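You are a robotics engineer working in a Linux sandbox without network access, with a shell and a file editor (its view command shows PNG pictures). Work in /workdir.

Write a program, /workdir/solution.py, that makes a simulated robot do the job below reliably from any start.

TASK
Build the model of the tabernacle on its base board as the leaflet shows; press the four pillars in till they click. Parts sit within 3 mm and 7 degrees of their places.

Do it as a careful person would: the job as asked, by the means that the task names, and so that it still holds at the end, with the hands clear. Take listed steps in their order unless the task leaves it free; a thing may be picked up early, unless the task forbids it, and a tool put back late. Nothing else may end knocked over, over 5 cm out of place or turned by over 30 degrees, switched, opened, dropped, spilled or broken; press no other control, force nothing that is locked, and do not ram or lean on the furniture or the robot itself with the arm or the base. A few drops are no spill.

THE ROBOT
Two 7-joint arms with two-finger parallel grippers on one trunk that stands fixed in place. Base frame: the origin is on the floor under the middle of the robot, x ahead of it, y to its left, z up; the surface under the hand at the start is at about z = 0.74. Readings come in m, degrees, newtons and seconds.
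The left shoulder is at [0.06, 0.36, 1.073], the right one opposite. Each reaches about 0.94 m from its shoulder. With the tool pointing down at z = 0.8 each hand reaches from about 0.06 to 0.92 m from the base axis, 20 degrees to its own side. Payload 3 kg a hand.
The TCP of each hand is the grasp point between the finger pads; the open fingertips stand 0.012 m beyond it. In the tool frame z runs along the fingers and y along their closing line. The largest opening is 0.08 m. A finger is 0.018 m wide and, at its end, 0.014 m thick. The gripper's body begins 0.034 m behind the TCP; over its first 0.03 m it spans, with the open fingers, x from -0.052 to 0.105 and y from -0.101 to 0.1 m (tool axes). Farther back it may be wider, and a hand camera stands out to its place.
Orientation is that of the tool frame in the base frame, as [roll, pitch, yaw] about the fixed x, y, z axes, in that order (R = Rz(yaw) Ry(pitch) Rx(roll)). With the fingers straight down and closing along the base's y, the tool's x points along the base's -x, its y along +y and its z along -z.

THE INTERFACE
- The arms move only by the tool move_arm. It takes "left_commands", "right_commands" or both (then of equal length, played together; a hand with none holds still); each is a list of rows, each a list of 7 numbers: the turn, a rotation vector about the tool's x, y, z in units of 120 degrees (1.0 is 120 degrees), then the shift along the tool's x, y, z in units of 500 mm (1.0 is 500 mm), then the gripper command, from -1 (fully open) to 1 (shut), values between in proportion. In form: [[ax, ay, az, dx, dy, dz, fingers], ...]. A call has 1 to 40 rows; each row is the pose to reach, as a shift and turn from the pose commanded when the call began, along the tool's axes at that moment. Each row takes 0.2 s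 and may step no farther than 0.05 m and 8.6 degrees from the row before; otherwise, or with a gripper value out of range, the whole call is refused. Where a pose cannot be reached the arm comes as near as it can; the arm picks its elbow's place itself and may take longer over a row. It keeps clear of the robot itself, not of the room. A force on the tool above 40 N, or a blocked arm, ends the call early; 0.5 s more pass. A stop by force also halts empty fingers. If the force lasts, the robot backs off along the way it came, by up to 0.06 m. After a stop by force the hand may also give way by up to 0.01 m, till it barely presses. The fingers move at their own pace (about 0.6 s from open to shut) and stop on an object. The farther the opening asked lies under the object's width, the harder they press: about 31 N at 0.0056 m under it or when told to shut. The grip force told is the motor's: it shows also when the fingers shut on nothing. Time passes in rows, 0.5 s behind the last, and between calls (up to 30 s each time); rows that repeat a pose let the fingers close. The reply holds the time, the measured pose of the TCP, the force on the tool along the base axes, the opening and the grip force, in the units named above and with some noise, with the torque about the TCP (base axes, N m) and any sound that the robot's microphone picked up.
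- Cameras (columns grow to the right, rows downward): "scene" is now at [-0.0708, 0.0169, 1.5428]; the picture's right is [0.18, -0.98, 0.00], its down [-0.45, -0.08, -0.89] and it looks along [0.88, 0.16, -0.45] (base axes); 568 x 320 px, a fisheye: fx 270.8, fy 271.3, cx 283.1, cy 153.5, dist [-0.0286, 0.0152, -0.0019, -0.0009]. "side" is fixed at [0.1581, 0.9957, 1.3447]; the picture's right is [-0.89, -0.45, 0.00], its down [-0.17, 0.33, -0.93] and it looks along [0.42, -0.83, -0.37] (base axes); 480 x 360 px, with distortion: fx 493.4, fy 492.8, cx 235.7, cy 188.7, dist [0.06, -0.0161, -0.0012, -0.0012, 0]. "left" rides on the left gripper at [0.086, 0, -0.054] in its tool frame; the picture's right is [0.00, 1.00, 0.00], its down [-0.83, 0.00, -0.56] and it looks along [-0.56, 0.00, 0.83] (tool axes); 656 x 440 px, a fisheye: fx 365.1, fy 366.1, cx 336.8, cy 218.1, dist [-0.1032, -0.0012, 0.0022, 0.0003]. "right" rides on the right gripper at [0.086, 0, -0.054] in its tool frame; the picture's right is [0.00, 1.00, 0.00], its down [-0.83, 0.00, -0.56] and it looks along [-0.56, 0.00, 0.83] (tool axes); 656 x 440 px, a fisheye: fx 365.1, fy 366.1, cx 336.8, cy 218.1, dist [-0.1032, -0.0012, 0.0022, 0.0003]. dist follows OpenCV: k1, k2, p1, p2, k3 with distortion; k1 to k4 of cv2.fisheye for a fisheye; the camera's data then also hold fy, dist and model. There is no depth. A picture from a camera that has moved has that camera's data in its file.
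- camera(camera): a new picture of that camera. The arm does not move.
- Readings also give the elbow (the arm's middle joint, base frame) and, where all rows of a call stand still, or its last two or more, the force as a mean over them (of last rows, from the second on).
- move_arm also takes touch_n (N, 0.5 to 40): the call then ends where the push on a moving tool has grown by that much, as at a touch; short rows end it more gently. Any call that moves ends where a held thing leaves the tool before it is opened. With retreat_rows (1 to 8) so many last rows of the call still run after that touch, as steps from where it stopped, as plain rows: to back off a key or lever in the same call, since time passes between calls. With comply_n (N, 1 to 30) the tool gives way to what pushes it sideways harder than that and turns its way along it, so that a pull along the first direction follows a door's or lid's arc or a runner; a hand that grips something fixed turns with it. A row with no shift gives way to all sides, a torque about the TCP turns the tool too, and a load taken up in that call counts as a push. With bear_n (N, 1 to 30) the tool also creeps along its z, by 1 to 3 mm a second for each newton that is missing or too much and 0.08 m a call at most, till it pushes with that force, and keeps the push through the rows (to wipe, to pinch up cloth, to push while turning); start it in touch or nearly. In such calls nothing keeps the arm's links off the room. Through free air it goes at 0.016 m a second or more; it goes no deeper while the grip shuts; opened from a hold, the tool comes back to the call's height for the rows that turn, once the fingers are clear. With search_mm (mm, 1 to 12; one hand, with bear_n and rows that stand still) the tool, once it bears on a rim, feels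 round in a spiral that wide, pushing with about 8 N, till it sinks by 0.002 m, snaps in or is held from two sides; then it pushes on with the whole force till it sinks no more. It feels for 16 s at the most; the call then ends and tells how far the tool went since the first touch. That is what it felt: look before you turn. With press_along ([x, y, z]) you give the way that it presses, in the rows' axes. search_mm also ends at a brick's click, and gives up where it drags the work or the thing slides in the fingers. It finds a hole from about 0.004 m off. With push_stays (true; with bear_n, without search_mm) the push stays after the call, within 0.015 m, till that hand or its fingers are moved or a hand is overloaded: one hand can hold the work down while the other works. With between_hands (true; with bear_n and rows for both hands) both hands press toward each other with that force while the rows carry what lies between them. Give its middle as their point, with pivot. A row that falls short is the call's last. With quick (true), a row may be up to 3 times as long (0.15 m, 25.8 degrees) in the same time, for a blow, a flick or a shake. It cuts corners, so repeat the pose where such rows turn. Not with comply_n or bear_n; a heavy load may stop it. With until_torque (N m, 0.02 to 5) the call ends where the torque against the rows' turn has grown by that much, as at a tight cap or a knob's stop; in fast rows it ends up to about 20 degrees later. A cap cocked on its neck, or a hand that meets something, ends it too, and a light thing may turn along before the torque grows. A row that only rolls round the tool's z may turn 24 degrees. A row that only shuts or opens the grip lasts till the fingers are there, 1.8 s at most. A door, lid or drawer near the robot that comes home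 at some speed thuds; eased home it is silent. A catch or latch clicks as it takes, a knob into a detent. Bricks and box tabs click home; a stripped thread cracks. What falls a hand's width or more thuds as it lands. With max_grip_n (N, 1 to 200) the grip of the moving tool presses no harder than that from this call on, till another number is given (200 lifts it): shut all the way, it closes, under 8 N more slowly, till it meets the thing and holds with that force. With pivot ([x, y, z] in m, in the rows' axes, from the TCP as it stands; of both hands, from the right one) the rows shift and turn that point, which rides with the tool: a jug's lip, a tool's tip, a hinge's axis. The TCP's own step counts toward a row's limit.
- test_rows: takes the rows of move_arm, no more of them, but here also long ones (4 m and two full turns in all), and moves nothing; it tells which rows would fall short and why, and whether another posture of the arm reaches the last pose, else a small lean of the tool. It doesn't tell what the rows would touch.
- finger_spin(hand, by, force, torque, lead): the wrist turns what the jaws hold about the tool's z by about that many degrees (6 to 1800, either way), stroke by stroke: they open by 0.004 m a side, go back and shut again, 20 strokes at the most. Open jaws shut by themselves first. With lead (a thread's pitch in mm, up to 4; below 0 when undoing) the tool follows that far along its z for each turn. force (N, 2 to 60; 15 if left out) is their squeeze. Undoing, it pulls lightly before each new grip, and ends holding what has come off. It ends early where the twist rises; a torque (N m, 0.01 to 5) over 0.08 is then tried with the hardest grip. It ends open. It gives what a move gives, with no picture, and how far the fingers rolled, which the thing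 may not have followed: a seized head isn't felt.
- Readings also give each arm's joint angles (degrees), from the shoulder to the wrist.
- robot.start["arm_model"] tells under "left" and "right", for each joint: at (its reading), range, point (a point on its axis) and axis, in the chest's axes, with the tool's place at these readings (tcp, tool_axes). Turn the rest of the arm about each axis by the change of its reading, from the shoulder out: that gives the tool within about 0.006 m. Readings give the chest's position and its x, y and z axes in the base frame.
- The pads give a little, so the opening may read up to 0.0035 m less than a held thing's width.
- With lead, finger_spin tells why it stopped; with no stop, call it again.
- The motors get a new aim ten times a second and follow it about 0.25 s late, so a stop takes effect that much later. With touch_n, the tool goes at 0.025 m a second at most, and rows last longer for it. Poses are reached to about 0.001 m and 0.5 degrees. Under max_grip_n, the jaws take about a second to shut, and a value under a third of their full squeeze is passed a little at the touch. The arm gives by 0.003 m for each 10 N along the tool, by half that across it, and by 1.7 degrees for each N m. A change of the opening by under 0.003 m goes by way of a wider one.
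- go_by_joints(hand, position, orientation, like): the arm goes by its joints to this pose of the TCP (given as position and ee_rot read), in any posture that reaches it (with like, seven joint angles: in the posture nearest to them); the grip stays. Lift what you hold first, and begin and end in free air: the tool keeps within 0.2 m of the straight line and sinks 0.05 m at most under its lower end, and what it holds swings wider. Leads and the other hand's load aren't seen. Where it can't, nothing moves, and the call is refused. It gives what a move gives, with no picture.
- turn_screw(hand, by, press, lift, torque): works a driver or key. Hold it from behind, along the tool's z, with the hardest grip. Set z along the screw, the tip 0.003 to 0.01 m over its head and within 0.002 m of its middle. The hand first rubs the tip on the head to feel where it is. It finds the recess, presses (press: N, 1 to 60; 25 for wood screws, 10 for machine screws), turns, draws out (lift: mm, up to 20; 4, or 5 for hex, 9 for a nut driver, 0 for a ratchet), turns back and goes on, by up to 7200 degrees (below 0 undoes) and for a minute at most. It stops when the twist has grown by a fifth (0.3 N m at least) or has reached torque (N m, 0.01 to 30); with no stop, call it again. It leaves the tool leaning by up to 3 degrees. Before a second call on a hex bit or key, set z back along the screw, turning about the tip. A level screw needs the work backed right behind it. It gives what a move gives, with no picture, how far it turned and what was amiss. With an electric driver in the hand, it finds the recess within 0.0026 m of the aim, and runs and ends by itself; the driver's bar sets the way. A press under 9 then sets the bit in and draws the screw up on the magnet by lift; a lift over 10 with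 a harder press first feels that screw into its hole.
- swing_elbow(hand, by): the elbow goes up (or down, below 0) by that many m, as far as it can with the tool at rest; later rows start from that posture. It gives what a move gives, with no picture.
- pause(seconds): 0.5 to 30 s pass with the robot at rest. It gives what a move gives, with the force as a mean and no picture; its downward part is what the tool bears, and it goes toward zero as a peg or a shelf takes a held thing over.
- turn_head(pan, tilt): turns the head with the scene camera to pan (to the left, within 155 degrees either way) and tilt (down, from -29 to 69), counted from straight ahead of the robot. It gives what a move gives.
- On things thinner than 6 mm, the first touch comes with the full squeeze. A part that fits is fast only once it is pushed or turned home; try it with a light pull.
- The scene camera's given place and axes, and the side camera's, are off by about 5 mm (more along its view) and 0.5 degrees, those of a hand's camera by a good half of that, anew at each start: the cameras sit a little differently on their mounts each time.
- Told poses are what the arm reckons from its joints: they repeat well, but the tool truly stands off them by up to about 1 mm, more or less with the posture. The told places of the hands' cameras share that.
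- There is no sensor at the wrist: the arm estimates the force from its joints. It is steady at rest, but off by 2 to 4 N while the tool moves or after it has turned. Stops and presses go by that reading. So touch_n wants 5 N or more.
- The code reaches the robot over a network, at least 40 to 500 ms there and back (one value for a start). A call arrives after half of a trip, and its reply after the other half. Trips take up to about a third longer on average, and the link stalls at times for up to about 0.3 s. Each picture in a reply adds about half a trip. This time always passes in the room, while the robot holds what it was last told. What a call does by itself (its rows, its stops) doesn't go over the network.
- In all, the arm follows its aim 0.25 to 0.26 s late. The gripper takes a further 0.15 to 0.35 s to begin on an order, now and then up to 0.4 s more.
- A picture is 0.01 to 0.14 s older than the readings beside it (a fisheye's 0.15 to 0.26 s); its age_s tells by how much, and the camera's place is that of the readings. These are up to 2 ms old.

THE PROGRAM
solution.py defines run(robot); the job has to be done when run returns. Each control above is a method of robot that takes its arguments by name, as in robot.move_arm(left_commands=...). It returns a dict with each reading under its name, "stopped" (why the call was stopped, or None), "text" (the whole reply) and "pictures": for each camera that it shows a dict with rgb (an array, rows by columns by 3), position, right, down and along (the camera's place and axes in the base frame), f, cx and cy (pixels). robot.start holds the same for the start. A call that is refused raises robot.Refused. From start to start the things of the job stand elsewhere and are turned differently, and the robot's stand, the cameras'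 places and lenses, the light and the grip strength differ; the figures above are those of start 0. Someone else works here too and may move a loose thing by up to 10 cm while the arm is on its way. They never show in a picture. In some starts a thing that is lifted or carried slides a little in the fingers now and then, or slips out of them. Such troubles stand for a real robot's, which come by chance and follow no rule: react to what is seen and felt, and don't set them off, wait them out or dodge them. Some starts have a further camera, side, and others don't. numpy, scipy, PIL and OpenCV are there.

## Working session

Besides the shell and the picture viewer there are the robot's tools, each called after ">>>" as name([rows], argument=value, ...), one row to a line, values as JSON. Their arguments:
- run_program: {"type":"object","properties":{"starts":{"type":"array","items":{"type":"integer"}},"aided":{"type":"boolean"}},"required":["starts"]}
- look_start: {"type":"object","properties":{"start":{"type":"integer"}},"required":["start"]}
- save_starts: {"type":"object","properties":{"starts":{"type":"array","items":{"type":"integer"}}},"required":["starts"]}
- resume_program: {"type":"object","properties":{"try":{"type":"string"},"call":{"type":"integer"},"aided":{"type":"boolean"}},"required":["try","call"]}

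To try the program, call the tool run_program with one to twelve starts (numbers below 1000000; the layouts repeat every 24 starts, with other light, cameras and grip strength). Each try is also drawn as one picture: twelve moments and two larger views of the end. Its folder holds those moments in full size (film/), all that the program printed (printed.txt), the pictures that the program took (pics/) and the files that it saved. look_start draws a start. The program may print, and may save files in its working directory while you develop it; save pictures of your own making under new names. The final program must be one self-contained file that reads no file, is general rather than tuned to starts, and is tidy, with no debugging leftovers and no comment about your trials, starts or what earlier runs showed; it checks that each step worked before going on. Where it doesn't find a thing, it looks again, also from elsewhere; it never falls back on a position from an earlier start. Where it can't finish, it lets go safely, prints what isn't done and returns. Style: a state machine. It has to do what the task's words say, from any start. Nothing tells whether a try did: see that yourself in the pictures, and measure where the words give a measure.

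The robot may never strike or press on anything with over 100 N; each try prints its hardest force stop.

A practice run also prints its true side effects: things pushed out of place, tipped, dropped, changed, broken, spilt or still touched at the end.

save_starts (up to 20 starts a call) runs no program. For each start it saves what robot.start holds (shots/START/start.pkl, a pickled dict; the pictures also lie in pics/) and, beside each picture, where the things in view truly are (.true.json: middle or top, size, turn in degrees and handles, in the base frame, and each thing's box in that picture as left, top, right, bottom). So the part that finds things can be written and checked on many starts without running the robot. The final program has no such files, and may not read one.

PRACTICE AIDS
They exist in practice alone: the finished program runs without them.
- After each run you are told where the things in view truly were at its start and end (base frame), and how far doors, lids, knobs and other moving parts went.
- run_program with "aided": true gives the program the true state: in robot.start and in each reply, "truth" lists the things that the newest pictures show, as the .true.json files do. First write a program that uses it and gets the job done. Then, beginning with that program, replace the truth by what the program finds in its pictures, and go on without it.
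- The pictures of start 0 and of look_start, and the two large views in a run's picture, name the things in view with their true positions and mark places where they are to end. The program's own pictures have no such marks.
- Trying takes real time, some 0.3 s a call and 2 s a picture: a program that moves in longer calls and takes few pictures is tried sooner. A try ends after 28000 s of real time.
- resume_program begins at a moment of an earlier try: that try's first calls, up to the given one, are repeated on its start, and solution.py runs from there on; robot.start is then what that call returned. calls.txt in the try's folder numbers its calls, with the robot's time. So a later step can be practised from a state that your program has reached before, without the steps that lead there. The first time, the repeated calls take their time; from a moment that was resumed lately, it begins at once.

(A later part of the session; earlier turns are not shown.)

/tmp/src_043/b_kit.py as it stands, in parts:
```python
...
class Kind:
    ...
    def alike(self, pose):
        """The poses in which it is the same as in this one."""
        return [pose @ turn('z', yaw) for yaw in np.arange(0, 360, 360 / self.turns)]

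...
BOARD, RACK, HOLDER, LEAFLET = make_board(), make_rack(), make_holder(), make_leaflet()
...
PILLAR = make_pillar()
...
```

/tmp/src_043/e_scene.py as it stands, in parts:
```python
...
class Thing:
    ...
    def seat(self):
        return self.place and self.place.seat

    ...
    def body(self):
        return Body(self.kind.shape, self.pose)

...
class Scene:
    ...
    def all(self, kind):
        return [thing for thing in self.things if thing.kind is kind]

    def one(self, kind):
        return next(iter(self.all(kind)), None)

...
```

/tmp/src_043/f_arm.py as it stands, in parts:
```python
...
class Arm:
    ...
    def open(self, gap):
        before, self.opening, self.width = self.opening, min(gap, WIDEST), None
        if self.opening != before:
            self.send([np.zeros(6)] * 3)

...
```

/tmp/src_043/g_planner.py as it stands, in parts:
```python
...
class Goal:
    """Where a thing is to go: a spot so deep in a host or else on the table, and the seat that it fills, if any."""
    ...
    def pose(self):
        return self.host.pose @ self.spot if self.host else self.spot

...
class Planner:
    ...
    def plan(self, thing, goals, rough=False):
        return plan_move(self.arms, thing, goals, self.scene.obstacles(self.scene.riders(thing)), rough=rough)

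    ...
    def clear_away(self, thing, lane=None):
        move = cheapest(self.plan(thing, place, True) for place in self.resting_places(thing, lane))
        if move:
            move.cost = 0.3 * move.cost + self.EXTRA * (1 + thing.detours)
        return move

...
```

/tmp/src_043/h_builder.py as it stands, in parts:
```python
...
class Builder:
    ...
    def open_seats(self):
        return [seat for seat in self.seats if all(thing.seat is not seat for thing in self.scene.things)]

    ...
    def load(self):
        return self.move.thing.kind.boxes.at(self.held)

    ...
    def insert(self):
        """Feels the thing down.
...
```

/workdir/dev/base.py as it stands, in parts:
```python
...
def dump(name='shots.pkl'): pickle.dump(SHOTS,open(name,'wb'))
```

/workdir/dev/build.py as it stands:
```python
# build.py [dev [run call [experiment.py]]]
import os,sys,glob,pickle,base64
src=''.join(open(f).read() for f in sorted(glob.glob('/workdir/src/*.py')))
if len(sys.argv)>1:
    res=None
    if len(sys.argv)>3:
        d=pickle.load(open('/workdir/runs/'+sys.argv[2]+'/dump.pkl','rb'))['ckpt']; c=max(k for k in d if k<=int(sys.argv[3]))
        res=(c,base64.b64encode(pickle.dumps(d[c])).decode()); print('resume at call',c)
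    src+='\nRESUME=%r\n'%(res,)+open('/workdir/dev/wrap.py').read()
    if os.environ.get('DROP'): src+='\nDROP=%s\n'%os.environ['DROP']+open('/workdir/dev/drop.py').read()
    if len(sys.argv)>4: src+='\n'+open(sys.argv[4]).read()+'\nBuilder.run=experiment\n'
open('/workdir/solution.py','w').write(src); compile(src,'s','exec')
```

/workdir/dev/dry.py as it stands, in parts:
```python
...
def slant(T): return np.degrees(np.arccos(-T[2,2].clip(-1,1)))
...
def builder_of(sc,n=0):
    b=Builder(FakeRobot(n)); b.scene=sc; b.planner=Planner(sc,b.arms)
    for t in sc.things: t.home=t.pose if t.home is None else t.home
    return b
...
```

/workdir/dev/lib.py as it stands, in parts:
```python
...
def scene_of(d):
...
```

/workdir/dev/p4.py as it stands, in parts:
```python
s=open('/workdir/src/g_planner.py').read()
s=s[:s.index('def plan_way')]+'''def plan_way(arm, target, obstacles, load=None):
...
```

View /workdir/runs/043_start174/film.png

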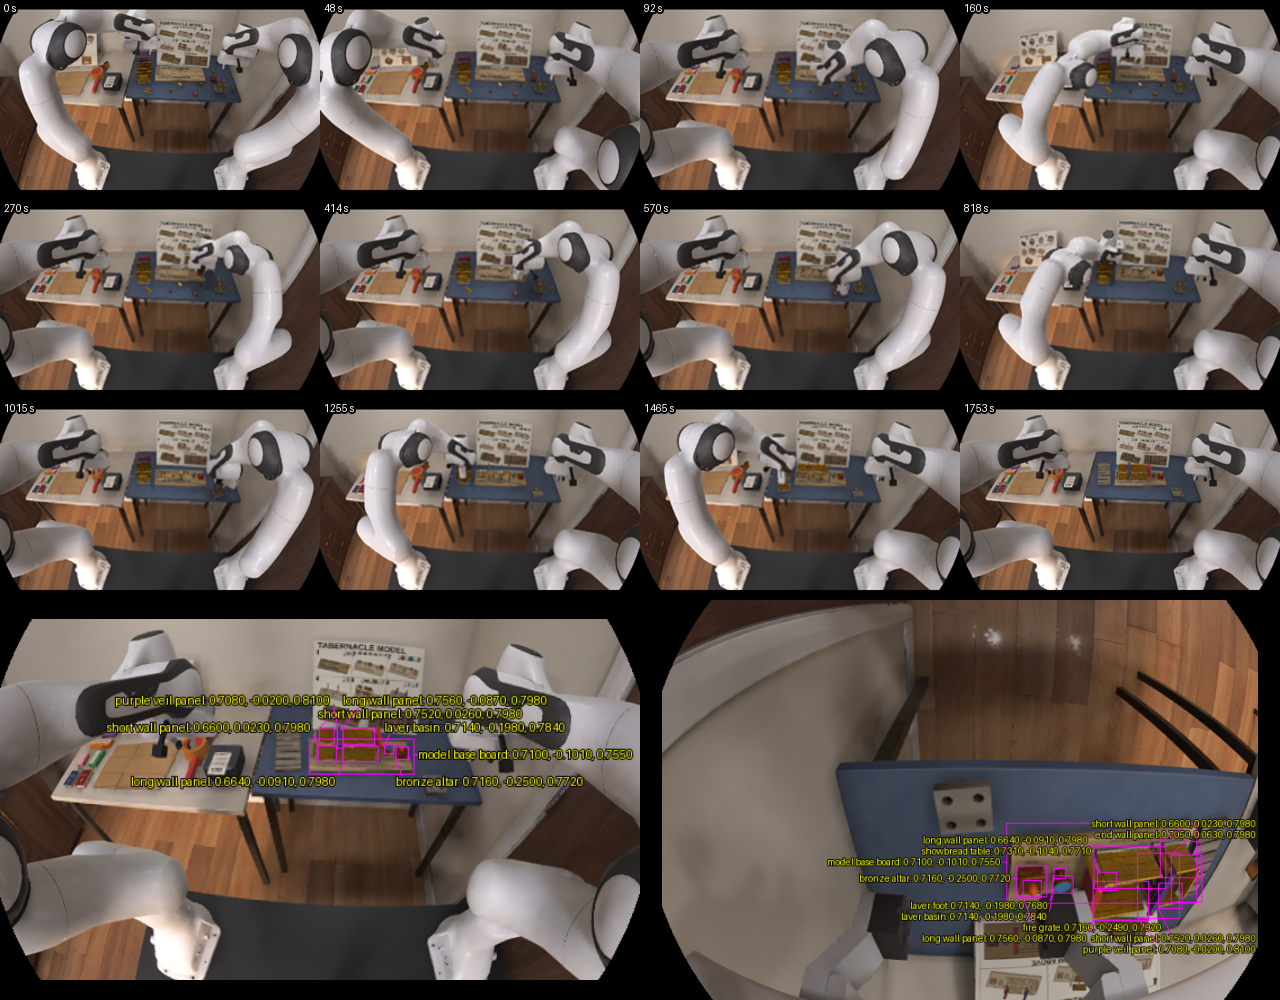

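```bash
cd /workdir; DROP="dict(steps=(2,3,4,5,6),on=(2,3,4,5,6),p=0.22,rise=0.7,seed=11,jit=1.5)" python3 dev/build.py dev
```

```text
(no output)
```

>>> run_program(starts=[26,33,62,69], aided=true)

```text
start 26: the program ran to its end; ended at 2695 s after 1471 calls; force stops 0; side effects: none; picture: runs/044_start26/film.png
truly, at the start (base frame, m): model base board middle [0.798, -0.198, 0.755], turned -89.0 degrees; model ark middle [0.621, -0.156, 0.752], turned 151.0 degrees; winged ark lid middle [0.657, -0.102, 0.753], turned 94.0 degrees; incense altar middle [0.669, -0.306, 0.757], turned -87.0 degrees; showbread table middle [0.627, -0.258, 0.756], turned -177.0 degrees; seven-branched lampstand middle [0.682, -0.037, 0.764], turned 55.0 degrees; laver foot middle [0.625, -0.012, 0.753], turned 116.0 degrees; laver basin middle [0.805, -0.58, 0.749], turned -13.0 degrees; bronze altar middle [0.796, -0.472, 0.757], turned 134.0 degrees; fire grate middle [0.676, -0.532, 0.754], turned -80.0 degrees; end wall panel middle [0.731, 0.081, 0.783], turned -83.0 degrees; short wall panel middle [0.662, 0.073, 0.783], turned -83.0 degrees; short wall panel middle [0.766, 0.085, 0.783], turned -83.0 degrees; long wall panel middle [0.697, 0.077, 0.783], turned -83.0 degrees; long wall panel middle [0.801, 0.089, 0.783], turned -83.0 degrees; purple veil panel middle [0.836, 0.093, 0.78], turned -83.0 degrees
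truly, at the end (base frame, m): model base board middle [0.778, -0.198, 0.755], turned -88.0 degrees; model ark middle [0.774, -0.072, 0.767], turned 92.0 degrees; winged ark lid middle [0.774, -0.073, 0.786], turned 92.0 degrees; incense altar middle [0.776, -0.146, 0.772], turned 2.0 degrees; showbread table middle [0.798, -0.201, 0.771], turned -88.0 degrees; seven-branched lampstand middle [0.759, -0.203, 0.779], turned 92.0 degrees; laver foot middle [0.782, -0.295, 0.768], turned 50.0 degrees; laver basin middle [0.782, -0.295, 0.784], turned 4.0 degrees; bronze altar middle [0.784, -0.347, 0.772], turned -178.0 degrees; fire grate middle [0.784, -0.347, 0.792], turned -88.0 degrees; end wall panel middle [0.772, -0.034, 0.798], turned -178.0 degrees; short wall panel middle [0.82, -0.071, 0.798], turned -88.0 degrees; short wall panel middle [0.728, -0.074, 0.798], turned -88.0 degrees; long wall panel middle [0.824, -0.184, 0.798], turned -88.0 degrees; long wall panel middle [0.732, -0.188, 0.798], turned -88.0 degrees; purple veil panel middle [0.775, -0.117, 0.81], turned -178.0 degrees
[124] drop laver foot rise; [125] the laver foot left the hand
[249] drop ark rise; [250] the ark left the hand
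[342] drop fire grate way; [343] the fire grate left the hand
[550] drop pillar rise; [551] the pillar left the hand
[861] drop long wall rise; [862] the long wall left the hand
[910] the long wall is not where it was
[953] the long wall is not where it was
[998] the long wall is not where it was
[1072] a step ended early: the fingers do not get round the long wall
[1245] a step ended early: the long wall does not go in
calls 1471 sim 2695 s real 2380 s open seats 0

start 33: the program ran to its end; ended at 1639 s after 1109 calls; force stops 0; side effects: none; picture: runs/044_start33/film.png
truly, at the start (base frame, m): model base board middle [0.755, -0.158, 0.755], turned -90.0 degrees; model ark middle [0.607, -0.094, 0.752], turned 133.0 degrees; winged ark lid middle [0.766, -0.406, 0.753], turned 40.0 degrees; incense altar middle [0.621, -0.153, 0.757], turned 145.0 degrees; showbread table middle [0.604, -0.027, 0.756], turned 52.0 degrees; seven-branched lampstand middle [0.714, -0.443, 0.764], turned -43.0 degrees; laver foot middle [0.57, 0.102, 0.753], turned 154.0 degrees; laver basin middle [0.743, -0.519, 0.749], turned -151.0 degrees; bronze altar middle [0.668, -0.528, 0.757], turned -75.0 degrees; fire grate middle [0.849, -0.526, 0.754], turned 15.0 degrees; end wall panel middle [0.765, 0.113, 0.783], turned -90.0 degrees; short wall panel middle [0.695, 0.112, 0.783], turned -90.0 degrees; short wall panel middle [0.8, 0.113, 0.783], turned -90.0 degrees; long wall panel middle [0.73, 0.113, 0.783], turned -90.0 degrees; long wall panel middle [0.835, 0.114, 0.783], turned -90.0 degrees; purple veil panel middle [0.87, 0.114, 0.78], turned -90.0 degrees
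truly, at the end (base frame, m): model base board middle [0.713, -0.158, 0.755], turned -90.0 degrees; model ark middle [0.713, -0.032, 0.767], turned 90.0 degrees; winged ark lid middle [0.713, -0.033, 0.786], turned 90.0 degrees; incense altar middle [0.713, -0.106, 0.772], turned 180.0 degrees; showbread table middle [0.734, -0.162, 0.771], turned 90.0 degrees; seven-branched lampstand middle [0.694, -0.162, 0.779], turned -90.0 degrees; laver foot middle [0.714, -0.255, 0.768], turned 126.0 degrees; laver basin middle [0.715, -0.254, 0.784], turned -130.0 degrees; bronze altar middle [0.715, -0.307, 0.772], turned 0.0 degrees; fire grate middle [0.715, -0.306, 0.792], turned 90.0 degrees; end wall panel middle [0.713, 0.006, 0.798], turned -180.0 degrees; short wall panel middle [0.759, -0.032, 0.798], turned -90.0 degrees; short wall panel middle [0.667, -0.033, 0.798], turned -90.0 degrees; long wall panel middle [0.76, -0.145, 0.798], turned -90.0 degrees; long wall panel middle [0.668, -0.146, 0.798], turned -90.0 degrees; purple veil panel middle [0.713, -0.076, 0.81], turned -180.0 degrees
[128] drop bronze altar rise; [129] the bronze altar left the hand
[347] drop fire grate rise; [348] the fire grate left the hand
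[412] drop laver basin way; [413] the laver basin left the hand
[555] drop pillar rise; [556] the pillar left the hand
[621] drop pillar rise; [622] the pillar left the hand
[981] drop red screen way; [982] the red screen left the hand
calls 1109 sim 1639 s real 1544 s open seats 0

start 62: the program ran to its end; ended at 2018 s after 1267 calls; force stops 1, the hardest at 40 N; side effects: none; picture: runs/044_start62/film.png
truly, at the start (base frame, m): model base board middle [0.756, -0.161, 0.755], turned -90.0 degrees; model ark middle [0.596, 0.055, 0.752], turned 78.0 degrees; winged ark lid middle [0.689, -0.389, 0.753], turned 162.0 degrees; incense altar middle [0.615, -0.276, 0.757], turned -86.0 degrees; showbread table middle [0.549, -0.28, 0.756], turned 139.0 degrees; seven-branched lampstand middle [0.747, -0.391, 0.764], turned -42.0 degrees; laver foot middle [0.645, -0.086, 0.753], turned 47.0 degrees; laver basin middle [0.567, -0.464, 0.749], turned -109.0 degrees; bronze altar middle [0.877, -0.499, 0.757], turned -77.0 degrees; fire grate middle [0.568, -0.343, 0.754], turned -80.0 degrees; end wall panel middle [0.757, 0.139, 0.783], turned -94.0 degrees; short wall panel middle [0.688, 0.144, 0.783], turned -94.0 degrees; short wall panel middle [0.792, 0.137, 0.783], turned -94.0 degrees; long wall panel middle [0.723, 0.142, 0.783], turned -94.0 degrees; long wall panel middle [0.827, 0.134, 0.783], turned -94.0 degrees; purple veil panel middle [0.862, 0.131, 0.78], turned -94.0 degrees
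truly, at the end (base frame, m): model base board middle [0.713, -0.161, 0.755], turned -90.0 degrees; model ark middle [0.713, -0.035, 0.767], turned 90.0 degrees; winged ark lid middle [0.714, -0.035, 0.786], turned -90.0 degrees; incense altar middle [0.713, -0.108, 0.772], turned -90.0 degrees; showbread table middle [0.734, -0.165, 0.771], turned 90.0 degrees; seven-branched lampstand middle [0.694, -0.164, 0.779], turned 90.0 degrees; laver foot middle [0.714, -0.257, 0.768], turned 17.0 degrees; laver basin middle [0.715, -0.257, 0.784], turned -73.0 degrees; bronze altar middle [0.715, -0.309, 0.772], turned -90.0 degrees; fire grate middle [0.715, -0.309, 0.792], turned -90.0 degrees; end wall panel middle [0.713, 0.003, 0.798], turned -180.0 degrees; short wall panel middle [0.759, -0.034, 0.798], turned -90.0 degrees; short wall panel middle [0.667, -0.035, 0.798], turned -90.0 degrees; long wall panel middle [0.76, -0.148, 0.798], turned -90.0 degrees; long wall panel middle [0.667, -0.149, 0.798], turned -90.0 degrees; purple veil panel middle [0.76, 0.139, 0.78], turned -94.0 degrees
[145] the leaflet does not stand as it was seen
[176] drop bronze altar rise; [177] the bronze altar left the hand
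[251] a step ended early: no clear way to the thing
[433] drop fire grate rise; [434] the fire grate left the hand
[492] drop laver basin way; [493] the laver basin left the hand
[639] drop pillar rise; [640] the pillar left the hand
[775] drop pillar rise; [776] the pillar left the hand
[819] the pillar does not stand as it was seen
[845] the pillar does not stand as it was seen
[853] a step ended early: stopped (right hand): the force on the tool passed its limit at 40 N (the readings are from after the stop); the commanded pose is now the measured one
[867] the pillar does not stand as it was seen
[915] the pillar does not stand as it was seen
[986] a step ended early: the grip on the pillar is not as it should be
[1014] the pillar does not stand as it was seen
[1015] a step ended early: no clear way to the thing
[1042] the pillar does not stand as it was seen
[1042] no way is found to fit the pillar
  SKIP pillar
calls 1267 sim 2018 s real 1987 s open seats 0

start 69: the program ran to its end; ended at 2043 s after 1169 calls; force stops 0; side effects: none; picture: runs/044_start69/film.png
truly, at the start (base frame, m): model base board middle [0.759, -0.167, 0.755], turned -91.0 degrees; model ark middle [0.629, -0.315, 0.752], turned 137.0 degrees; winged ark lid middle [0.682, -0.452, 0.753], turned -155.0 degrees; incense altar middle [0.647, -0.113, 0.757], turned 80.0 degrees; showbread table middle [0.583, -0.071, 0.756], turned -62.0 degrees; seven-branched lampstand middle [0.799, -0.488, 0.764], turned -135.0 degrees; laver foot middle [0.624, -0.024, 0.753], turned -97.0 degrees; laver basin middle [0.613, -0.522, 0.749], turned -132.0 degrees; bronze altar middle [0.624, -0.192, 0.757], turned -163.0 degrees; fire grate middle [0.889, -0.481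, 0.754], turned 179.0 degrees; end wall panel middle [0.704, 0.118, 0.783], turned -96.0 degrees; short wall panel middle [0.635, 0.125, 0.783], turned -96.0 degrees; short wall panel middle [0.739, 0.114, 0.783], turned -96.0 degrees; long wall panel middle [0.67, 0.121, 0.783], turned -96.0 degrees; long wall panel middle [0.774, 0.11, 0.783], turned -96.0 degrees; purple veil panel middle [0.809, 0.107, 0.78], turned -96.0 degrees
truly, at the end (base frame, m): model base board middle [0.715, -0.167, 0.755], turned -91.0 degrees; model ark middle [0.718, -0.041, 0.767], turned 89.0 degrees; winged ark lid middle [0.718, -0.042, 0.786], turned -91.0 degrees; incense altar middle [0.716, -0.115, 0.772], turned 89.0 degrees; showbread table middle [0.735, -0.171, 0.771], turned -91.0 degrees; seven-branched lampstand middle [0.695, -0.171, 0.779], turned -91.0 degrees; laver foot middle [0.714, -0.264, 0.768], turned -110.0 degrees; laver basin middle [0.714, -0.263, 0.784], turned -97.0 degrees; bronze altar middle [0.713, -0.316, 0.772], turned 179.0 degrees; fire grate middle [0.713, -0.315, 0.792], turned 179.0 degrees; end wall panel middle [0.717, -0.003, 0.798], turned 179.0 degrees; short wall panel middle [0.763, -0.041, 0.798], turned -91.0 degrees; short wall panel middle [0.671, -0.041, 0.798], turned -91.0 degrees; long wall panel middle [0.669, -0.154, 0.798], turned -91.0 degrees; long wall panel middle [0.761, -0.156, 0.798], turned -91.0 degrees; purple veil panel middle [0.716, -0.085, 0.81], turned 179.0 degrees
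[436] the laver basin does not stand as it was seen
[554] drop pillar rise; [555] the pillar left the hand
[772] drop long wall rise; [773] the long wall left the hand
[904] the long wall is not where it was
[1045] drop red screen rise; [1046] the red screen left the hand
calls 1169 sim 2043 s real 1840 s open seats 0
```

```bash
cd /workdir; python3 dev/build.py; python3 dev/lg.py 044_start62 770 1045 | cut -c1-200 | grep -v "   fit\|locate" | head -150
```

```text
 !!SETBACK the pillar left the hand RECOVER776 SEARCH778
788 right pillar ASIDE cost 40.8 slant 30 SEARCH801
813 right pillar ASIDE cost 11.7 slant 26 !!SETBACK the pillar does not stand as it was seen
819 right pillar ASIDE cost 37.7 slant 15 SEARCH831
841 right pillar ASIDE cost 2.7 slant 12 !!SETBACK the pillar does not stand as it was seen
845 right pillar ASIDE cost 35.2 slant 7 SEARCH852 <call 853 go_by_joints stopped (right hand): the force on the tool passed its limit at 40 N (the readings are fro> !!SETBACK a step ended early: stop
863 right pillar ASIDE cost 6.2 slant 11 !!SETBACK the pillar does not stand as it was seen
867 right pillar ASIDE cost 35.5 slant 30 SEARCH880
891 right pillar ASIDE cost 34.3 slant 7 SEARCH900
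911 right pillar ASIDE cost 3.8 slant 15 !!SETBACK the pillar does not stand as it was seen
915 right pillar ASIDE cost 6.9 slant 2 [0.1 0.3 -0.3]
941 left pillar ASIDE cost 6.4 slant 1 [0 0.1 -0.5]
967 right pillar ASIDE cost 23.5 slant 19 !!SETBACK a step ended early: the grip on the pillar is not as it should be RECOVER986 SEARCH988
1007 right pillar ASIDE cost 22.8 slant 39 !!SETBACK the pillar does not stand as it was seen
1014 right pillar ASIDE cost 21.6 slant 73 !!SETBACK a step ended early: no clear way to the thing RECOVER1015 SEARCH1016
1035 right pillar ASIDE cost 22.5 slant 41 !!SETBACK the pillar does not stand as it was seen !!SETBACK no way is found to fit the pillar
1042 left short wall SLIDE cost 3.0 slant 0
```

```bash
cd /workdir; export OMP_NUM_THREADS=1 OPENBLAS_NUM_THREADS=1; awk '/DROPPING pillar/{n++} n>=2' runs/044_start62/log.txt | grep -v "   fit\|locate" | cut -c1-170 | head -150; cat dev/pics.py | head -20
```

```text
DROPPING pillar rise 0.43 at [ 699.7 -501.6  779. ]
SETBACK the pillar left the hand
RECOVER call 776 t 1134
SEARCH call 778 t 1137
   pic 144 call 781
   pic 145 call 785
   pic 146 call 788
RECOGNISED pillar (array([ 758. , -540.2,  747.1]), 'lean 89', None) 7s []
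CHOOSE call 788 t 1150
  => right pillar ASIDE cost 40.8 slant 30 open 0/80 at [ 793.9 -511.8  746.6] to [ 778.4 -492.2  746.6] (8s)
APPROACH call 788 t 1150
DRAG call 788 t 1150
   call 792 move_arm stopped: stopped in row 5 (right hand): the force on the tool changed by as much as was asked; the 
   call 793 move_arm stopped: stopped in row 3 (right hand): the force on the tool changed by as much as was asked; the 
   call 794 move_arm stopped: stopped in row 3 (right hand): the force on the tool changed by as much as was asked; the 
   call 795 move_arm stopped: stopped in row 3 (right hand): the force on the tool changed by as much as was asked; the 
   call 796 move_arm stopped: stopped in row 3 (right hand): the force on the tool changed by as much as was asked; the 
   call 797 move_arm stopped: stopped in row 3 (right hand): the force on the tool changed by as much as was asked; the 
   call 798 move_arm stopped: stopped in row 3 (right hand): the force on the tool changed by as much as was asked; the 
   call 799 move_arm stopped: stopped in row 3 (right hand): the force on the tool changed by as much as was asked; the 
SEARCH call 801 t 1183
   pic 147 call 806
   pic 148 call 810
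   pic 149 call 813
RECOGNISED pillar (array([ 751.6, -528.2,  747. ]), 'lean 89', None) 8s []
CHOOSE call 813 t 1205
  => right pillar ASIDE cost 11.7 slant 26 open 12/34 at [ 787.5 -499.9  746.5] to [567.   40.7 745.8] (1s)
APPROACH call 813 t 1205
   pic 150 call 819
SETBACK the pillar does not stand as it was seen
CHOOSE call 819 t 1223
  => right pillar ASIDE cost 37.7 slant 15 open 0/0 at [ 787.7 -499.9  741.4] to [ 762.9 -496.8  741.4] (18s)
APPROACH call 819 t 1223
DRAG call 819 t 1223
   call 828 move_arm stopped: stopped in row 6 (right hand): the force on the tool changed by as much as was asked; the 
   call 829 move_arm stopped: stopped in row 3 (right hand): the force on the tool changed by as much as was asked; the 
SEARCH call 831 t 1260
   pic 151 call 834
   pic 152 call 838
   pic 153 call 841
RECOGNISED pillar (array([ 725.4, -516.9,  747.4]), 'lean 90', None) 9s []
CHOOSE call 841 t 1273
  => right pillar ASIDE cost 2.7 slant 12 open 14/22 at [ 737.3 -472.7  747.5] to [534.7  27.3 745.8] (2s)
APPROACH call 841 t 1273
   pic 154 call 845
SETBACK the pillar does not stand as it was seen
CHOOSE call 845 t 1288
  => right pillar ASIDE cost 35.2 slant 7 open 0/0 at [ 736.8 -472.8  746.2] to [ 758.5 -460.3  746.2] (18s)
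APPROACH call 845 t 1288
DRAG call 845 t 1288
   call 849 move_arm stopped: stopped in row 5 (right hand): the force on the tool changed by as much as was asked; the 
   call 850 move_arm stopped: stopped in row 3 (right hand): the force on the tool changed by as much as was asked; the 
SEARCH call 852 t 1318
   call 853 go_by_joints stopped: stopped (right hand): the force on the tool passed its limit at 40 N (the readings are fro
SETBACK a step ended early: stopped (right hand): the force on the tool passed its limit at 40 N (the readings are from after the stop); the commanded pose is now the mea
SEARCH call 853 t 1320
   pic 155 call 856
   pic 156 call 860
   pic 157 call 863
RECOGNISED pillar (array([ 736.7, -507.5,  747.8]), 'lean 91', None) 10s []
CHOOSE call 863 t 1338
  => right pillar ASIDE cost 6.2 slant 11 open 16/38 at [ 748.2 -463.2  748.5] to [534.7  27.3 745.8] (2s)
APPROACH call 863 t 1338
   pic 158 call 867
SETBACK the pillar does not stand as it was seen
CHOOSE call 867 t 1353
  => right pillar ASIDE cost 35.5 slant 30 open 0/0 at [ 748.3 -464.9  747.3] to [ 754.7 -440.7  747.3] (21s)
APPROACH call 867 t 1353
DRAG call 867 t 1353
   call 877 move_arm stopped: stopped in row 4 (right hand): the force on the tool changed by as much as was asked; the 
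   call 878 move_arm stopped: stopped in row 3 (right hand): the force on the tool changed by as much as was asked; the 
SEARCH call 880 t 1396
   pic 159 call 884
   pic 160 call 888
   pic 161 call 891
RECOGNISED pillar (array([ 736.5, -500.8,  747.2]), 'lean 88', None) 10s []
CHOOSE call 891 t 1412
  => right pillar ASIDE cost 34.3 slant 7 open 0/0 at [ 748.5 -456.7  745.7] to [ 770.2 -444.3  745.7] (16s)
APPROACH call 891 t 1412
DRAG call 891 t 1412
   call 897 move_arm stopped: stopped in row 6 (right hand): the force on the tool changed by as much as was asked; the 
   call 898 move_arm stopped: stopped in row 3 (right hand): the force on the tool changed by as much as was asked; the 
SEARCH call 900 t 1451
   pic 162 call 904
   pic 163 call 908
   pic 164 call 911
RECOGNISED pillar (array([ 746.8, -496.3,  747.8]), 'lean 91', None) 10s []
CHOOSE call 911 t 1471
  => right pillar ASIDE cost 3.8 slant 15 open 14/17 at [ 758.4 -452.   748.3] to [534.7  27.3 745.8] (3s)
APPROACH call 911 t 1471
   pic 165 call 915
SETBACK the pillar does not stand as it was seen
CHOOSE call 915 t 1488
  => right pillar ASIDE cost 6.9 slant 2 open 12/26 at [ 759.2 -452.1  748. ] to [534.7 117.3 745.8] (2s)
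APPROACH call 915 t 1488
   pic 166 call 919
GRASP call 920 t 1496
   pic 167 call 924
   shut 10.6 for 12.0
LIFT call 926 t 1502
CARRY call 926 t 1502
   pic 168 call 933
INSERT call 933 t 1511
   call 935 move_arm stopped: stopped in row 10 (right hand): the force on the tool changed by as much as was asked; the
   call 936 move_arm stopped: stopped in row 3 (right hand): the force on the tool changed by as much as was asked; the 
   feel -> [ 0.1  0.3 -0.3] F [-0.5 -0.9  0.2] gap 10.6
RELEASE call 936 t 1516
CHECK call 939 t 1521
   pic 169 call 941
CHOOSE call 941 t 1522
  => left pillar ASIDE cost 6.4 slant 1 open 12/34 at [535.  117.3 746.1] to [534.7 117.3 745.8] (2s)
APPROACH call 941 t 1522
   pic 170 call 948
GRASP call 949 t 1537
   pic 171 call 953
   shut 10.9 for 12.0
LIFT call 955 t 1544
CARRY call 955 t 1544
   pic 172 call 959
INSERT call 959 t 1547
   call 961 move_arm stopped: stopped in row 9 (left hand): the force on the tool changed by as much as was asked; the c
   call 962 move_arm stopped: stopped in row 3 (left hand): the force on the tool changed by as much as was asked; the c
   feel -> [-0.   0.1 -0.5] F [ 2.9 -0.5 -0.5] gap 10.9
RELEASE call 962 t 1552
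CHECK call 965 t 1557
   pic 173 call 967
CHOOSE call 967 t 1558
  => right pillar ASIDE cost 23.5 slant 19 open 14/17 at [534.  117.5 746. ] to [ 660.8 -493.3  741.3] (1s)
APPROACH call 967 t 1558
   pic 174 call 974
GRASP call 975 t 1572
   pic 175 call 983
   shut 0.0 for 14.0
SETBACK a step ended early: the grip on the pillar is not as it should be
RECOVER call 986 t 1584
SEARCH call 988 t 1587
   pic 176 call 994
   pic 177 call 997
   pic 178 call 1000
   pic 179 call 1003
   pic 180 call 1007
RECOGNISED pillar (array([566.1,  87.8, 746.8]), 'lean 89', None) 10s []
CHOOSE call 1007 t 1614
  => right pillar ASIDE cost 22.8 slant 39 open 14/28 at [532.4 118.7 745.7] to [ 660.8 -493.3  741.3] (1s)
APPROACH call 1007 t 1614
   pic 181 call 1014
SETBACK the pillar does not stand as it was seen
CHOOSE call 1014 t 1635
  => right pillar ASIDE cost 21.6 slant 73 open 12/15 at [532.3 118.4 744. ] to [521.3  85.  745.8] (2s)
APPROACH call 1014 t 1635
# pics.py run "indices" [cols] [scale] [o] : montage of dumped shots; o = overlay the model as known AFTER that shot
import sys; sys.path.insert(0,'dev')
from lib import *
run=sys.argv[1]; D=load_dump(run); idx=list(eval(sys.argv[2]+',')); idx=[i for x in idx for i in (x if hasattr(x,'__iter__') else [x])]
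cols=int(sys.argv[3]) if len(sys.argv)>3 else 3; sc_=float(sys.argv[4]) if len(sys.argv)>4 else 1; ims=[]
for i in idx:
    if i>=len(D['shots']): break
    v=shot_view(run,i); s=D['shots'][i]; outs=[];poses=[]
    if len(sys.argv)>5:
        st=s['state'] if sys.argv[5]=='b' else (D['shots'][i+1]['state'] if i+1<len(D['shots']) else D['end']); sc=scene_of(st); B=[t.body for t in sc.present()]
        if st['held'] is not None: B.append(Body(sc.things[st['move']['thing']].kind.shape,v.tool@st['held']))
        for b in B: outs.append(Outline(v,b,[x for x in B if x is not b]+[v.hand,sc.table]).search(b.pose,2)); poses.append(b.pose)
    im=np.ascontiguousarray(draw(v,outs,poses,sc_)); cv2.putText(im,'%d %s c%d'%(i,s['tag'],s['call']),(5,18),0,0.6,(0,255,255),2); ims.append(im)
cv2.imwrite('v/m.png',tile(ims,cols))
```

```bash
cd /workdir; export OMP_NUM_THREADS=1 OPENBLAS_NUM_THREADS=1; python3 dev/pics.py 044_start62 "144,150,154,173,174,175,176,179,181" 3 0.75 o; sed -n '/pic 174 call/,/SETBACK/p' runs/044_start62/log.txt | cut -c1-150; sed -n '/pic 150 call/,/SETBACK/p;/pic 154 call/,/SETBACK/p;/pic 158 call/,/SETBACK/p' runs/044_start62/log.txt | cut -c1-150
```

```text
   pic 174 call 974
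   fit pillar hand r5 q0.61 [ 1.9 -0.5 -1.1  0.4 -1.7 -0.1] 
   fit pillar hand r2 q0.61 [ 1.9 -0.5 -1.   0.4 -1.8 -0.1] 
   fit pillar hand r9 q0.62 [ 1.9 -0.5 -1.1  0.4 -1.7 -0.2] 
GRASP call 975 t 1572
   pic 175 call 983
   fit pillar hand r2 q0.51 [ 0.2  0.2 -0.4 -0.   0.1 -0.5] 
   fit pillar hand r1 q0.52 [ 0.2  0.1 -0.3  0.  -0.   0. ] 
   fit pillar hand r4 q0.52 [ 0.3  0.2 -0.5 -0.   0.1 -0.5] 
   shut 0.0 for 14.0
SETBACK a step ended early: the grip on the pillar is not as it should be
   pic 150 call 819
   fit pillar hand r5 q0.81 [ 5.1 -0.2 -0.1  0.  -5.2  0.1] 
SETBACK the pillar does not stand as it was seen
   pic 154 call 845
   fit pillar hand r5 q0.89 [ 1.2 -0.6  0.2  0.2  0.3 -0.9] 
SETBACK the pillar does not stand as it was seen
   pic 158 call 867
   fit pillar hand r5 q0.83 [1.3 0.5 1.6 0.3 0.8 0.2] 
SETBACK the pillar does not stand as it was seen
```

View /workdir/v/m.png

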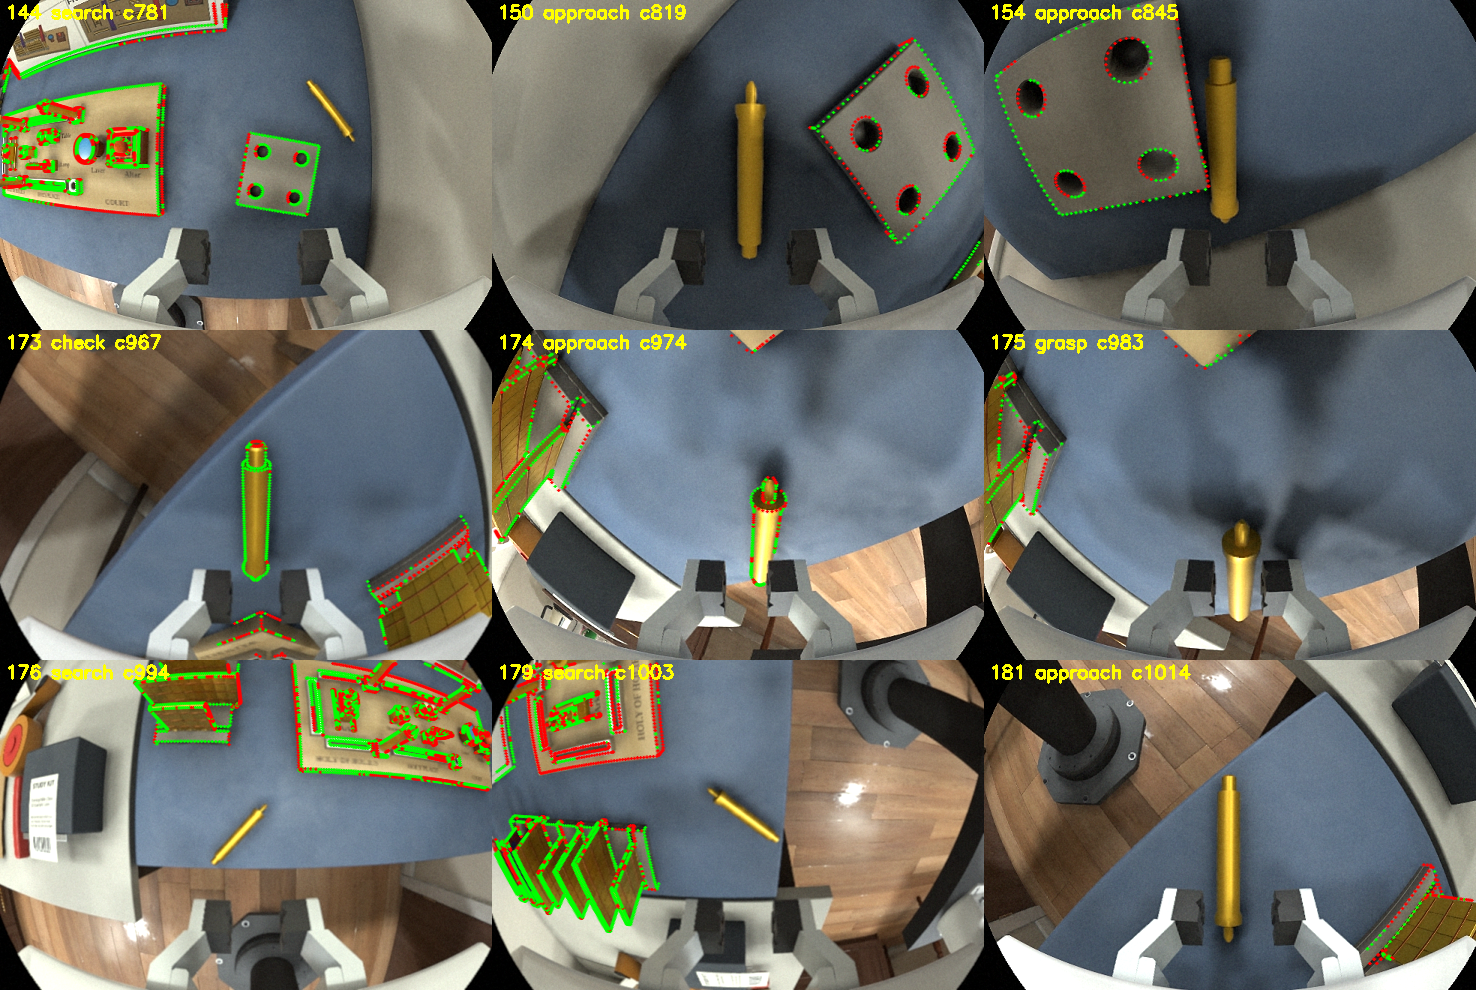

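```bash
cd /workdir; export OMP_NUM_THREADS=1 OPENBLAS_NUM_THREADS=1; cat > dev/t57.py <<'EOF'
import sys; sys.path.insert(0,'dev')
from dry import *
def at(r,c):
    ck=pickle.load(open('runs/'+r+'/dump.pkl','rb'))['ckpt']; k=min(k for k in ck if k>=c); sc=scene_of(ck[k]); b=builder_of(sc,0)
    for th in sc.things:
        if th.place: th.place.seat=[s for s in b.seats if s.kind is th.kind and np.allclose(s.spot,th.place.seat.spot)][0]
    b.sounds+=['snap']*sum(x.seat is not None for x in sc.all(PILLAR)); b.preparations={}
    return b,k
def tell(m):
    if not m: return None
    p=m.thing.pose@m.grip; q=m.goal.pose@m.grip
    return '%s %s cost %.1f pick slant %.0f slope %.0f place slant %.0f tcp %s -> %s %s'%(m.arm.side,m.thing.kind.name,m.cost,slant(p),np.degrees(np.arcsin(p[2,1])),slant(q),(p[:3,3]*1e3).round(1),(m.goal.pose[:3,3]*1e3).round(0),'seat' if m.goal.seat else '')
if __name__=='__main__':
  for c in (788,813,819,845,941,967,1007,1014,1042):
    b,k=at('044_start62',c); sc=b.scene; p=[t for t in sc.all(PILLAR) if not t.seat][0]; seat=b.open_seats()[0]
    goals=[Goal(s,sc.one(BOARD),seat.depth,seat) for s in PILLAR.alike(seat.spot)]
    t0=time.time()
    print(k,'pillar',(p.body.centre*1e3).round(1),'axis',p.pose[:3,2].round(2),'seat',(goals[0].pose[:3,3]*1e3).round(0))
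    print('   direct',tell(b.planner.plan(p,goals)),'%.0fs'%(time.time()-t0)); print('   holder',tell(b.planner.clear_away(p)),'%.0fs'%(time.time()-t0),flush=True)
EOF
python3 dev/t57.py
```

```text
788 pillar [ 758.  -540.2  747.1] axis [-0.78 -0.62  0.01] seat [ 667. -219.  757.]
   direct None 0s
   holder None 1s
813 pillar [ 751.6 -528.2  747. ] axis [-0.79 -0.62  0.01] seat [ 667. -219.  757.]
   direct None 0s
   holder None 0s
819 pillar [ 751.7 -527.8  746. ] axis [-0.79 -0.61  0.1 ] seat [ 667. -219.  757.]
   direct None 0s
   holder None 0s
845 pillar [ 724.9 -516.9  745.9] axis [-0.26 -0.97 -0.01] seat [ 667. -219.  757.]
   direct None 0s
   holder None 0s
941 pillar [567.4  85.  745.6] axis [ 0.71 -0.71 -0.01] seat [ 667. -219.  757.]
   direct None 0s
   holder None 1s
967 pillar [566.4  85.1 746. ] axis [ 0.71 -0.71  0.  ] seat [ 667. -219.  757.]
   direct left pillar cost 10.2 pick slant 38 slope 16 place slant 55 tcp [581.   68.3 761. ] -> [ 667. -219.  757.] seat 0s
   holder right pillar cost 23.5 pick slant 19 slope -16 place slant 80 tcp [578.8  70.  759.4] -> [ 661. -493.  741.]  1s
1007 pillar [566.1  87.8 746.8] axis [ 0.74 -0.68  0.02] seat [ 667. -219.  757.]
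   direct left pillar cost 9.1 pick slant 39 slope 8 place slant 50 tcp [582.3  72.  759.6] -> [ 667. -219.  757.] seat 0s
   holder right pillar cost 22.8 pick slant 39 slope 8 place slant 50 tcp [582.3  72.  759.6] -> [ 661. -493.  741.]  1s
1014 pillar [565.8  87.3 745.2] axis [ 0.73 -0.68  0.03] seat [ 667. -219.  757.]
   direct None 0s
   holder None 0s
1042 pillar [566.6  87.2 744.3] axis [ 0.73 -0.68  0.01] seat [ 667. -219.  757.]
   direct None 0s
   holder None 0s
```

```bash
cd /workdir; export OMP_NUM_THREADS=1 OPENBLAS_NUM_THREADS=1; awk '/DROPPING long/{n++} n>=1' runs/044_start26/log.txt | grep "RECOG\|=>\|SETBACK\|pic\|shut\|DRAG\|feel" | cut -c1-170 | head -90; echo ------; awk '/DROPPING long/{n++} n>=1' runs/044_start69/log.txt | grep "RECOG\|=>\|SETBACK\|shut\|DRAG\|feel" | cut -c1-170 | head -24; sed -n 845,857p runs/044_start62/calls.txt
```

```text
SETBACK the long wall left the hand
   pic 162 call 870
   pic 163 call 873
   pic 164 call 876
   pic 165 call 881
   pic 166 call 886
RECOGNISED long wall (array([611.7,  66.4, 757.1]), 'lean 90', None) 22s [('long wall panel', [0.613, 0.066, 0.756]), ('purple veil panel', [0.686, 0.076, 0.78])]
  => left purple veil SLIDE cost 3.3 slant 0 open 14/22 at [685.8  76.1 746.1] to [745.4  83.6 746. ] (1s)
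   pic 167 call 890
   pic 168 call 894
   shut 13.3 for 14.0
   pic 169 call 904
  => left long wall ASIDE cost 9.8 slant 35 open 76/80 at [649.2  71.1 756.9] to [600.6 103.7 799.8] (1s)
   pic 170 call 910
SETBACK the long wall is not where it was
   pic 171 call 913
   pic 172 call 917
   pic 173 call 920
   pic 174 call 925
   pic 175 call 930
RECOGNISED long wall (array([670.6,  73.9, 757.3]), 'lean 90', None) 23s [('long wall panel', [0.671, 0.073, 0.756]), ('purple veil panel', [0.743, 0.083, 0.781])]
  => left purple veil SLIDE cost 3.7 slant 5 open 14/22 at [744.3  83.3 745.3] to [803.8  90.8 745.3] (1s)
   pic 176 call 934
   pic 177 call 939
   shut 13.7 for 14.0
   pic 178 call 946
  => left long wall ASIDE cost 9.6 slant 35 open 76/80 at [708.1  78.7 757.7] to [659.3 111.5 799.8] (1s)
   pic 179 call 953
SETBACK the long wall is not where it was
   pic 180 call 956
   pic 181 call 960
   pic 182 call 963
   pic 183 call 966
   pic 184 call 971
RECOGNISED long wall (array([728.4,  80.9, 757.2]), 'lean 90', None) 23s [('long wall panel', [0.729, 0.08, 0.756]), ('purple veil panel', [0.802, 0.09, 0.781])]
  => left purple veil SLIDE cost 5.2 slant 40 open 14/22 at [803.1  90.6 745.5] to [862.6  98.  745.5] (2s)
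   pic 185 call 978
   pic 186 call 983
   shut 13.7 for 14.0
   pic 187 call 991
  => left long wall ASIDE cost 11.0 slant 35 open 76/80 at [765.9  85.8 757.3] to [693.9  37.9 799.8] (1s)
   pic 188 call 998
SETBACK the long wall is not where it was
   pic 189 call 1003
   pic 190 call 1007
   pic 191 call 1010
   pic 192 call 1013
   pic 193 call 1016
RECOGNISED long wall (array([787. ,  88.9, 757.2]), 'lean 90', None) 22s [('long wall panel', [0.788, 0.089, 0.756]), ('purple veil panel', [0.861, 0.097, 0.781])]
  => left long wall ASIDE cost 28.7 slant 15 open 0/0 at [824.5  93.8 757.4] to [774.9  87.3 757.4] (4s)
DRAG call 1016 t 1849
   pic 194 call 1030
   pic 195 call 1034
   pic 196 call 1037
   pic 197 call 1040
   pic 198 call 1043
RECOGNISED long wall (array([751. ,  83.8, 757.3]), 'lean 90', None) 23s [('long wall panel', [0.752, 0.083, 0.756])]
  => left long wall ASIDE cost 26.1 slant 15 open 0/0 at [788.5  88.6 757.2] to [773.2  68.8 757.2] (8s)
DRAG call 1043 t 1928
   pic 199 call 1053
   pic 200 call 1057
   pic 201 call 1060
   pic 202 call 1063
   pic 203 call 1066
RECOGNISED long wall (array([746.2,  71.2, 757.2]), 'lean 90', None) 21s [('long wall panel', [0.747, 0.071, 0.756])]
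  => left long wall ASIDE cost 12.5 slant 30 open 76/80 at [783.7  76.3 757. ] to [693.9  37.9 799.8] (1s)
   pic 204 call 1070
SETBACK a step ended early: the fingers do not get round the long wall
   pic 205 call 1078
   pic 206 call 1082
   pic 207 call 1085
   pic 208 call 1088
   pic 209 call 1093
RECOGNISED long wall (array([746.3,  71.1, 757.2]), 'lean 90', None) 24s [('long wall panel', [0.747, 0.071, 0.756])]
  => left long wall ASIDE cost 12.6 slant 30 open 76/80 at [783.8  76.1 757. ] to [693.9  37.9 799.8] (1s)
   pic 210 call 1096
   pic 211 call 1104
   shut 74.5 for 76.0
   pic 212 call 1118
   feel -> [-0.2  0.4 11.3] F [ 1.2  0.4 -0.5] gap 74.5
   pic 213 call 1122
   feel -> [-0.5 -0.   8.1] F [-0.5  0.   0. ] gap 74.5
   pic 214 call 1129
   pic 215 call 1133
   feel -> [-0.7  0.4  7.7] F [ 0.9  0.5 -0.1] gap 74.5
   pic 216 call 1140
   pic 217 call 1144
   feel -> [-0.4  0.1  7.6] F [-0.3  0.7  0.8] gap 74.5
   pic 218 call 1151
   pic 219 call 1155
------
SETBACK the long wall left the hand
RECOGNISED long wall (array([630.8, 122.9, 784.8]), 'lean 30', None) 18s [('end wall panel', [0.651, 0.123, 0.783]), ('short wall panel', [0.683, 0.12, 0.783]), ('long wa
  => right long wall seat cost 2.7 slant 15 open 5/19 at [717.3 115.8 745.5] to [ 760.8 -156.3  760.6] (0s)
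   shut 4.7 for 4.5
   feel -> [ 0.5  0.3 13.3] F [ 0.3  0.3 -0.9] gap 4.7
   feel -> [ 0.4 -0.7  0.1] F [ 0.3 -0.1  0. ] gap 4.7
  => left short wall SLIDE cost 2.9 slant 0 open 5/19 at [682.8 119.4 745.6] to [742.4 112.9 745.5] (1s)
   shut 4.7 for 4.5
  => left end wall seat cost 2.4 slant 5 open 5/10 at [706.3 116.1 745.1] to [718.1  -3.2 760.2] (1s)
   shut 4.7 for 4.5
   feel -> [-0.1 -0.6 12.8] F [-0.4  0.   0.8] gap 4.7
   feel -> [1.  0.2 1.3] F [ 0.8 -1.9  1.2] gap 4.7
  => left long wall ASIDE cost 4.7 slant 39 open 6/28 at [611.9 124.7 752.1] to [704.5 116.3 745.3] (0s)
SETBACK the long wall is not where it was
RECOGNISED long wall (array([666.6, 117.5, 782.5]), 'lean 4', 'panel rack') 22s [('short wall panel', [0.74, 0.114, 0.783]), ('long wall panel', [0.667, 0.118, 0.783])]
  => left short wall seat cost 0.0 slant 0 open 5/26 at [739.7 113.1 744.1] to [669.3 -40.9 758.4] (0s)
   shut 4.7 for 4.5
   feel -> [-0.3 -0.4 13.2] F [0.3 1.  1.3] gap 4.7
   feel -> [ 0.3 -0.5  0.3] F [-0.5  0.6  5.5] gap 4.7
  => right long wall seat cost 0.1 slant 4 open 5/26 at [669.1 116.9 744.8] to [ 668.7 -154.7  759.6] (0s)
   shut 4.7 for 4.5
   feel -> [-0.2  0.  13.1] F [ 0.   0.  -0.5] gap 4.7
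   feel -> [ 0.3 -0.1  1.2] F [ 0.2  0.8 -0.4] gap 4.7
  => left purple veil SLIDE cost 4.1 slant 0 open 14/22 at [809.1 105.6 745.5] to [636.6 123.4 745.9] (0s)
845 1288.1 s camera
846 1308.1 s move_arm
847 1309.2 s go_by_joints
848 1310.6 s move_arm
849 1312.2 s move_arm
850 1313.4 s move_arm
851 1315.9 s move_arm
852 1317.7 s move_arm
853 1320.3 s go_by_joints
854 1325.5 s go_by_joints
855 1326.6 s pause
856 1326.7 s camera
857 1329.7 s go_by_joints
```

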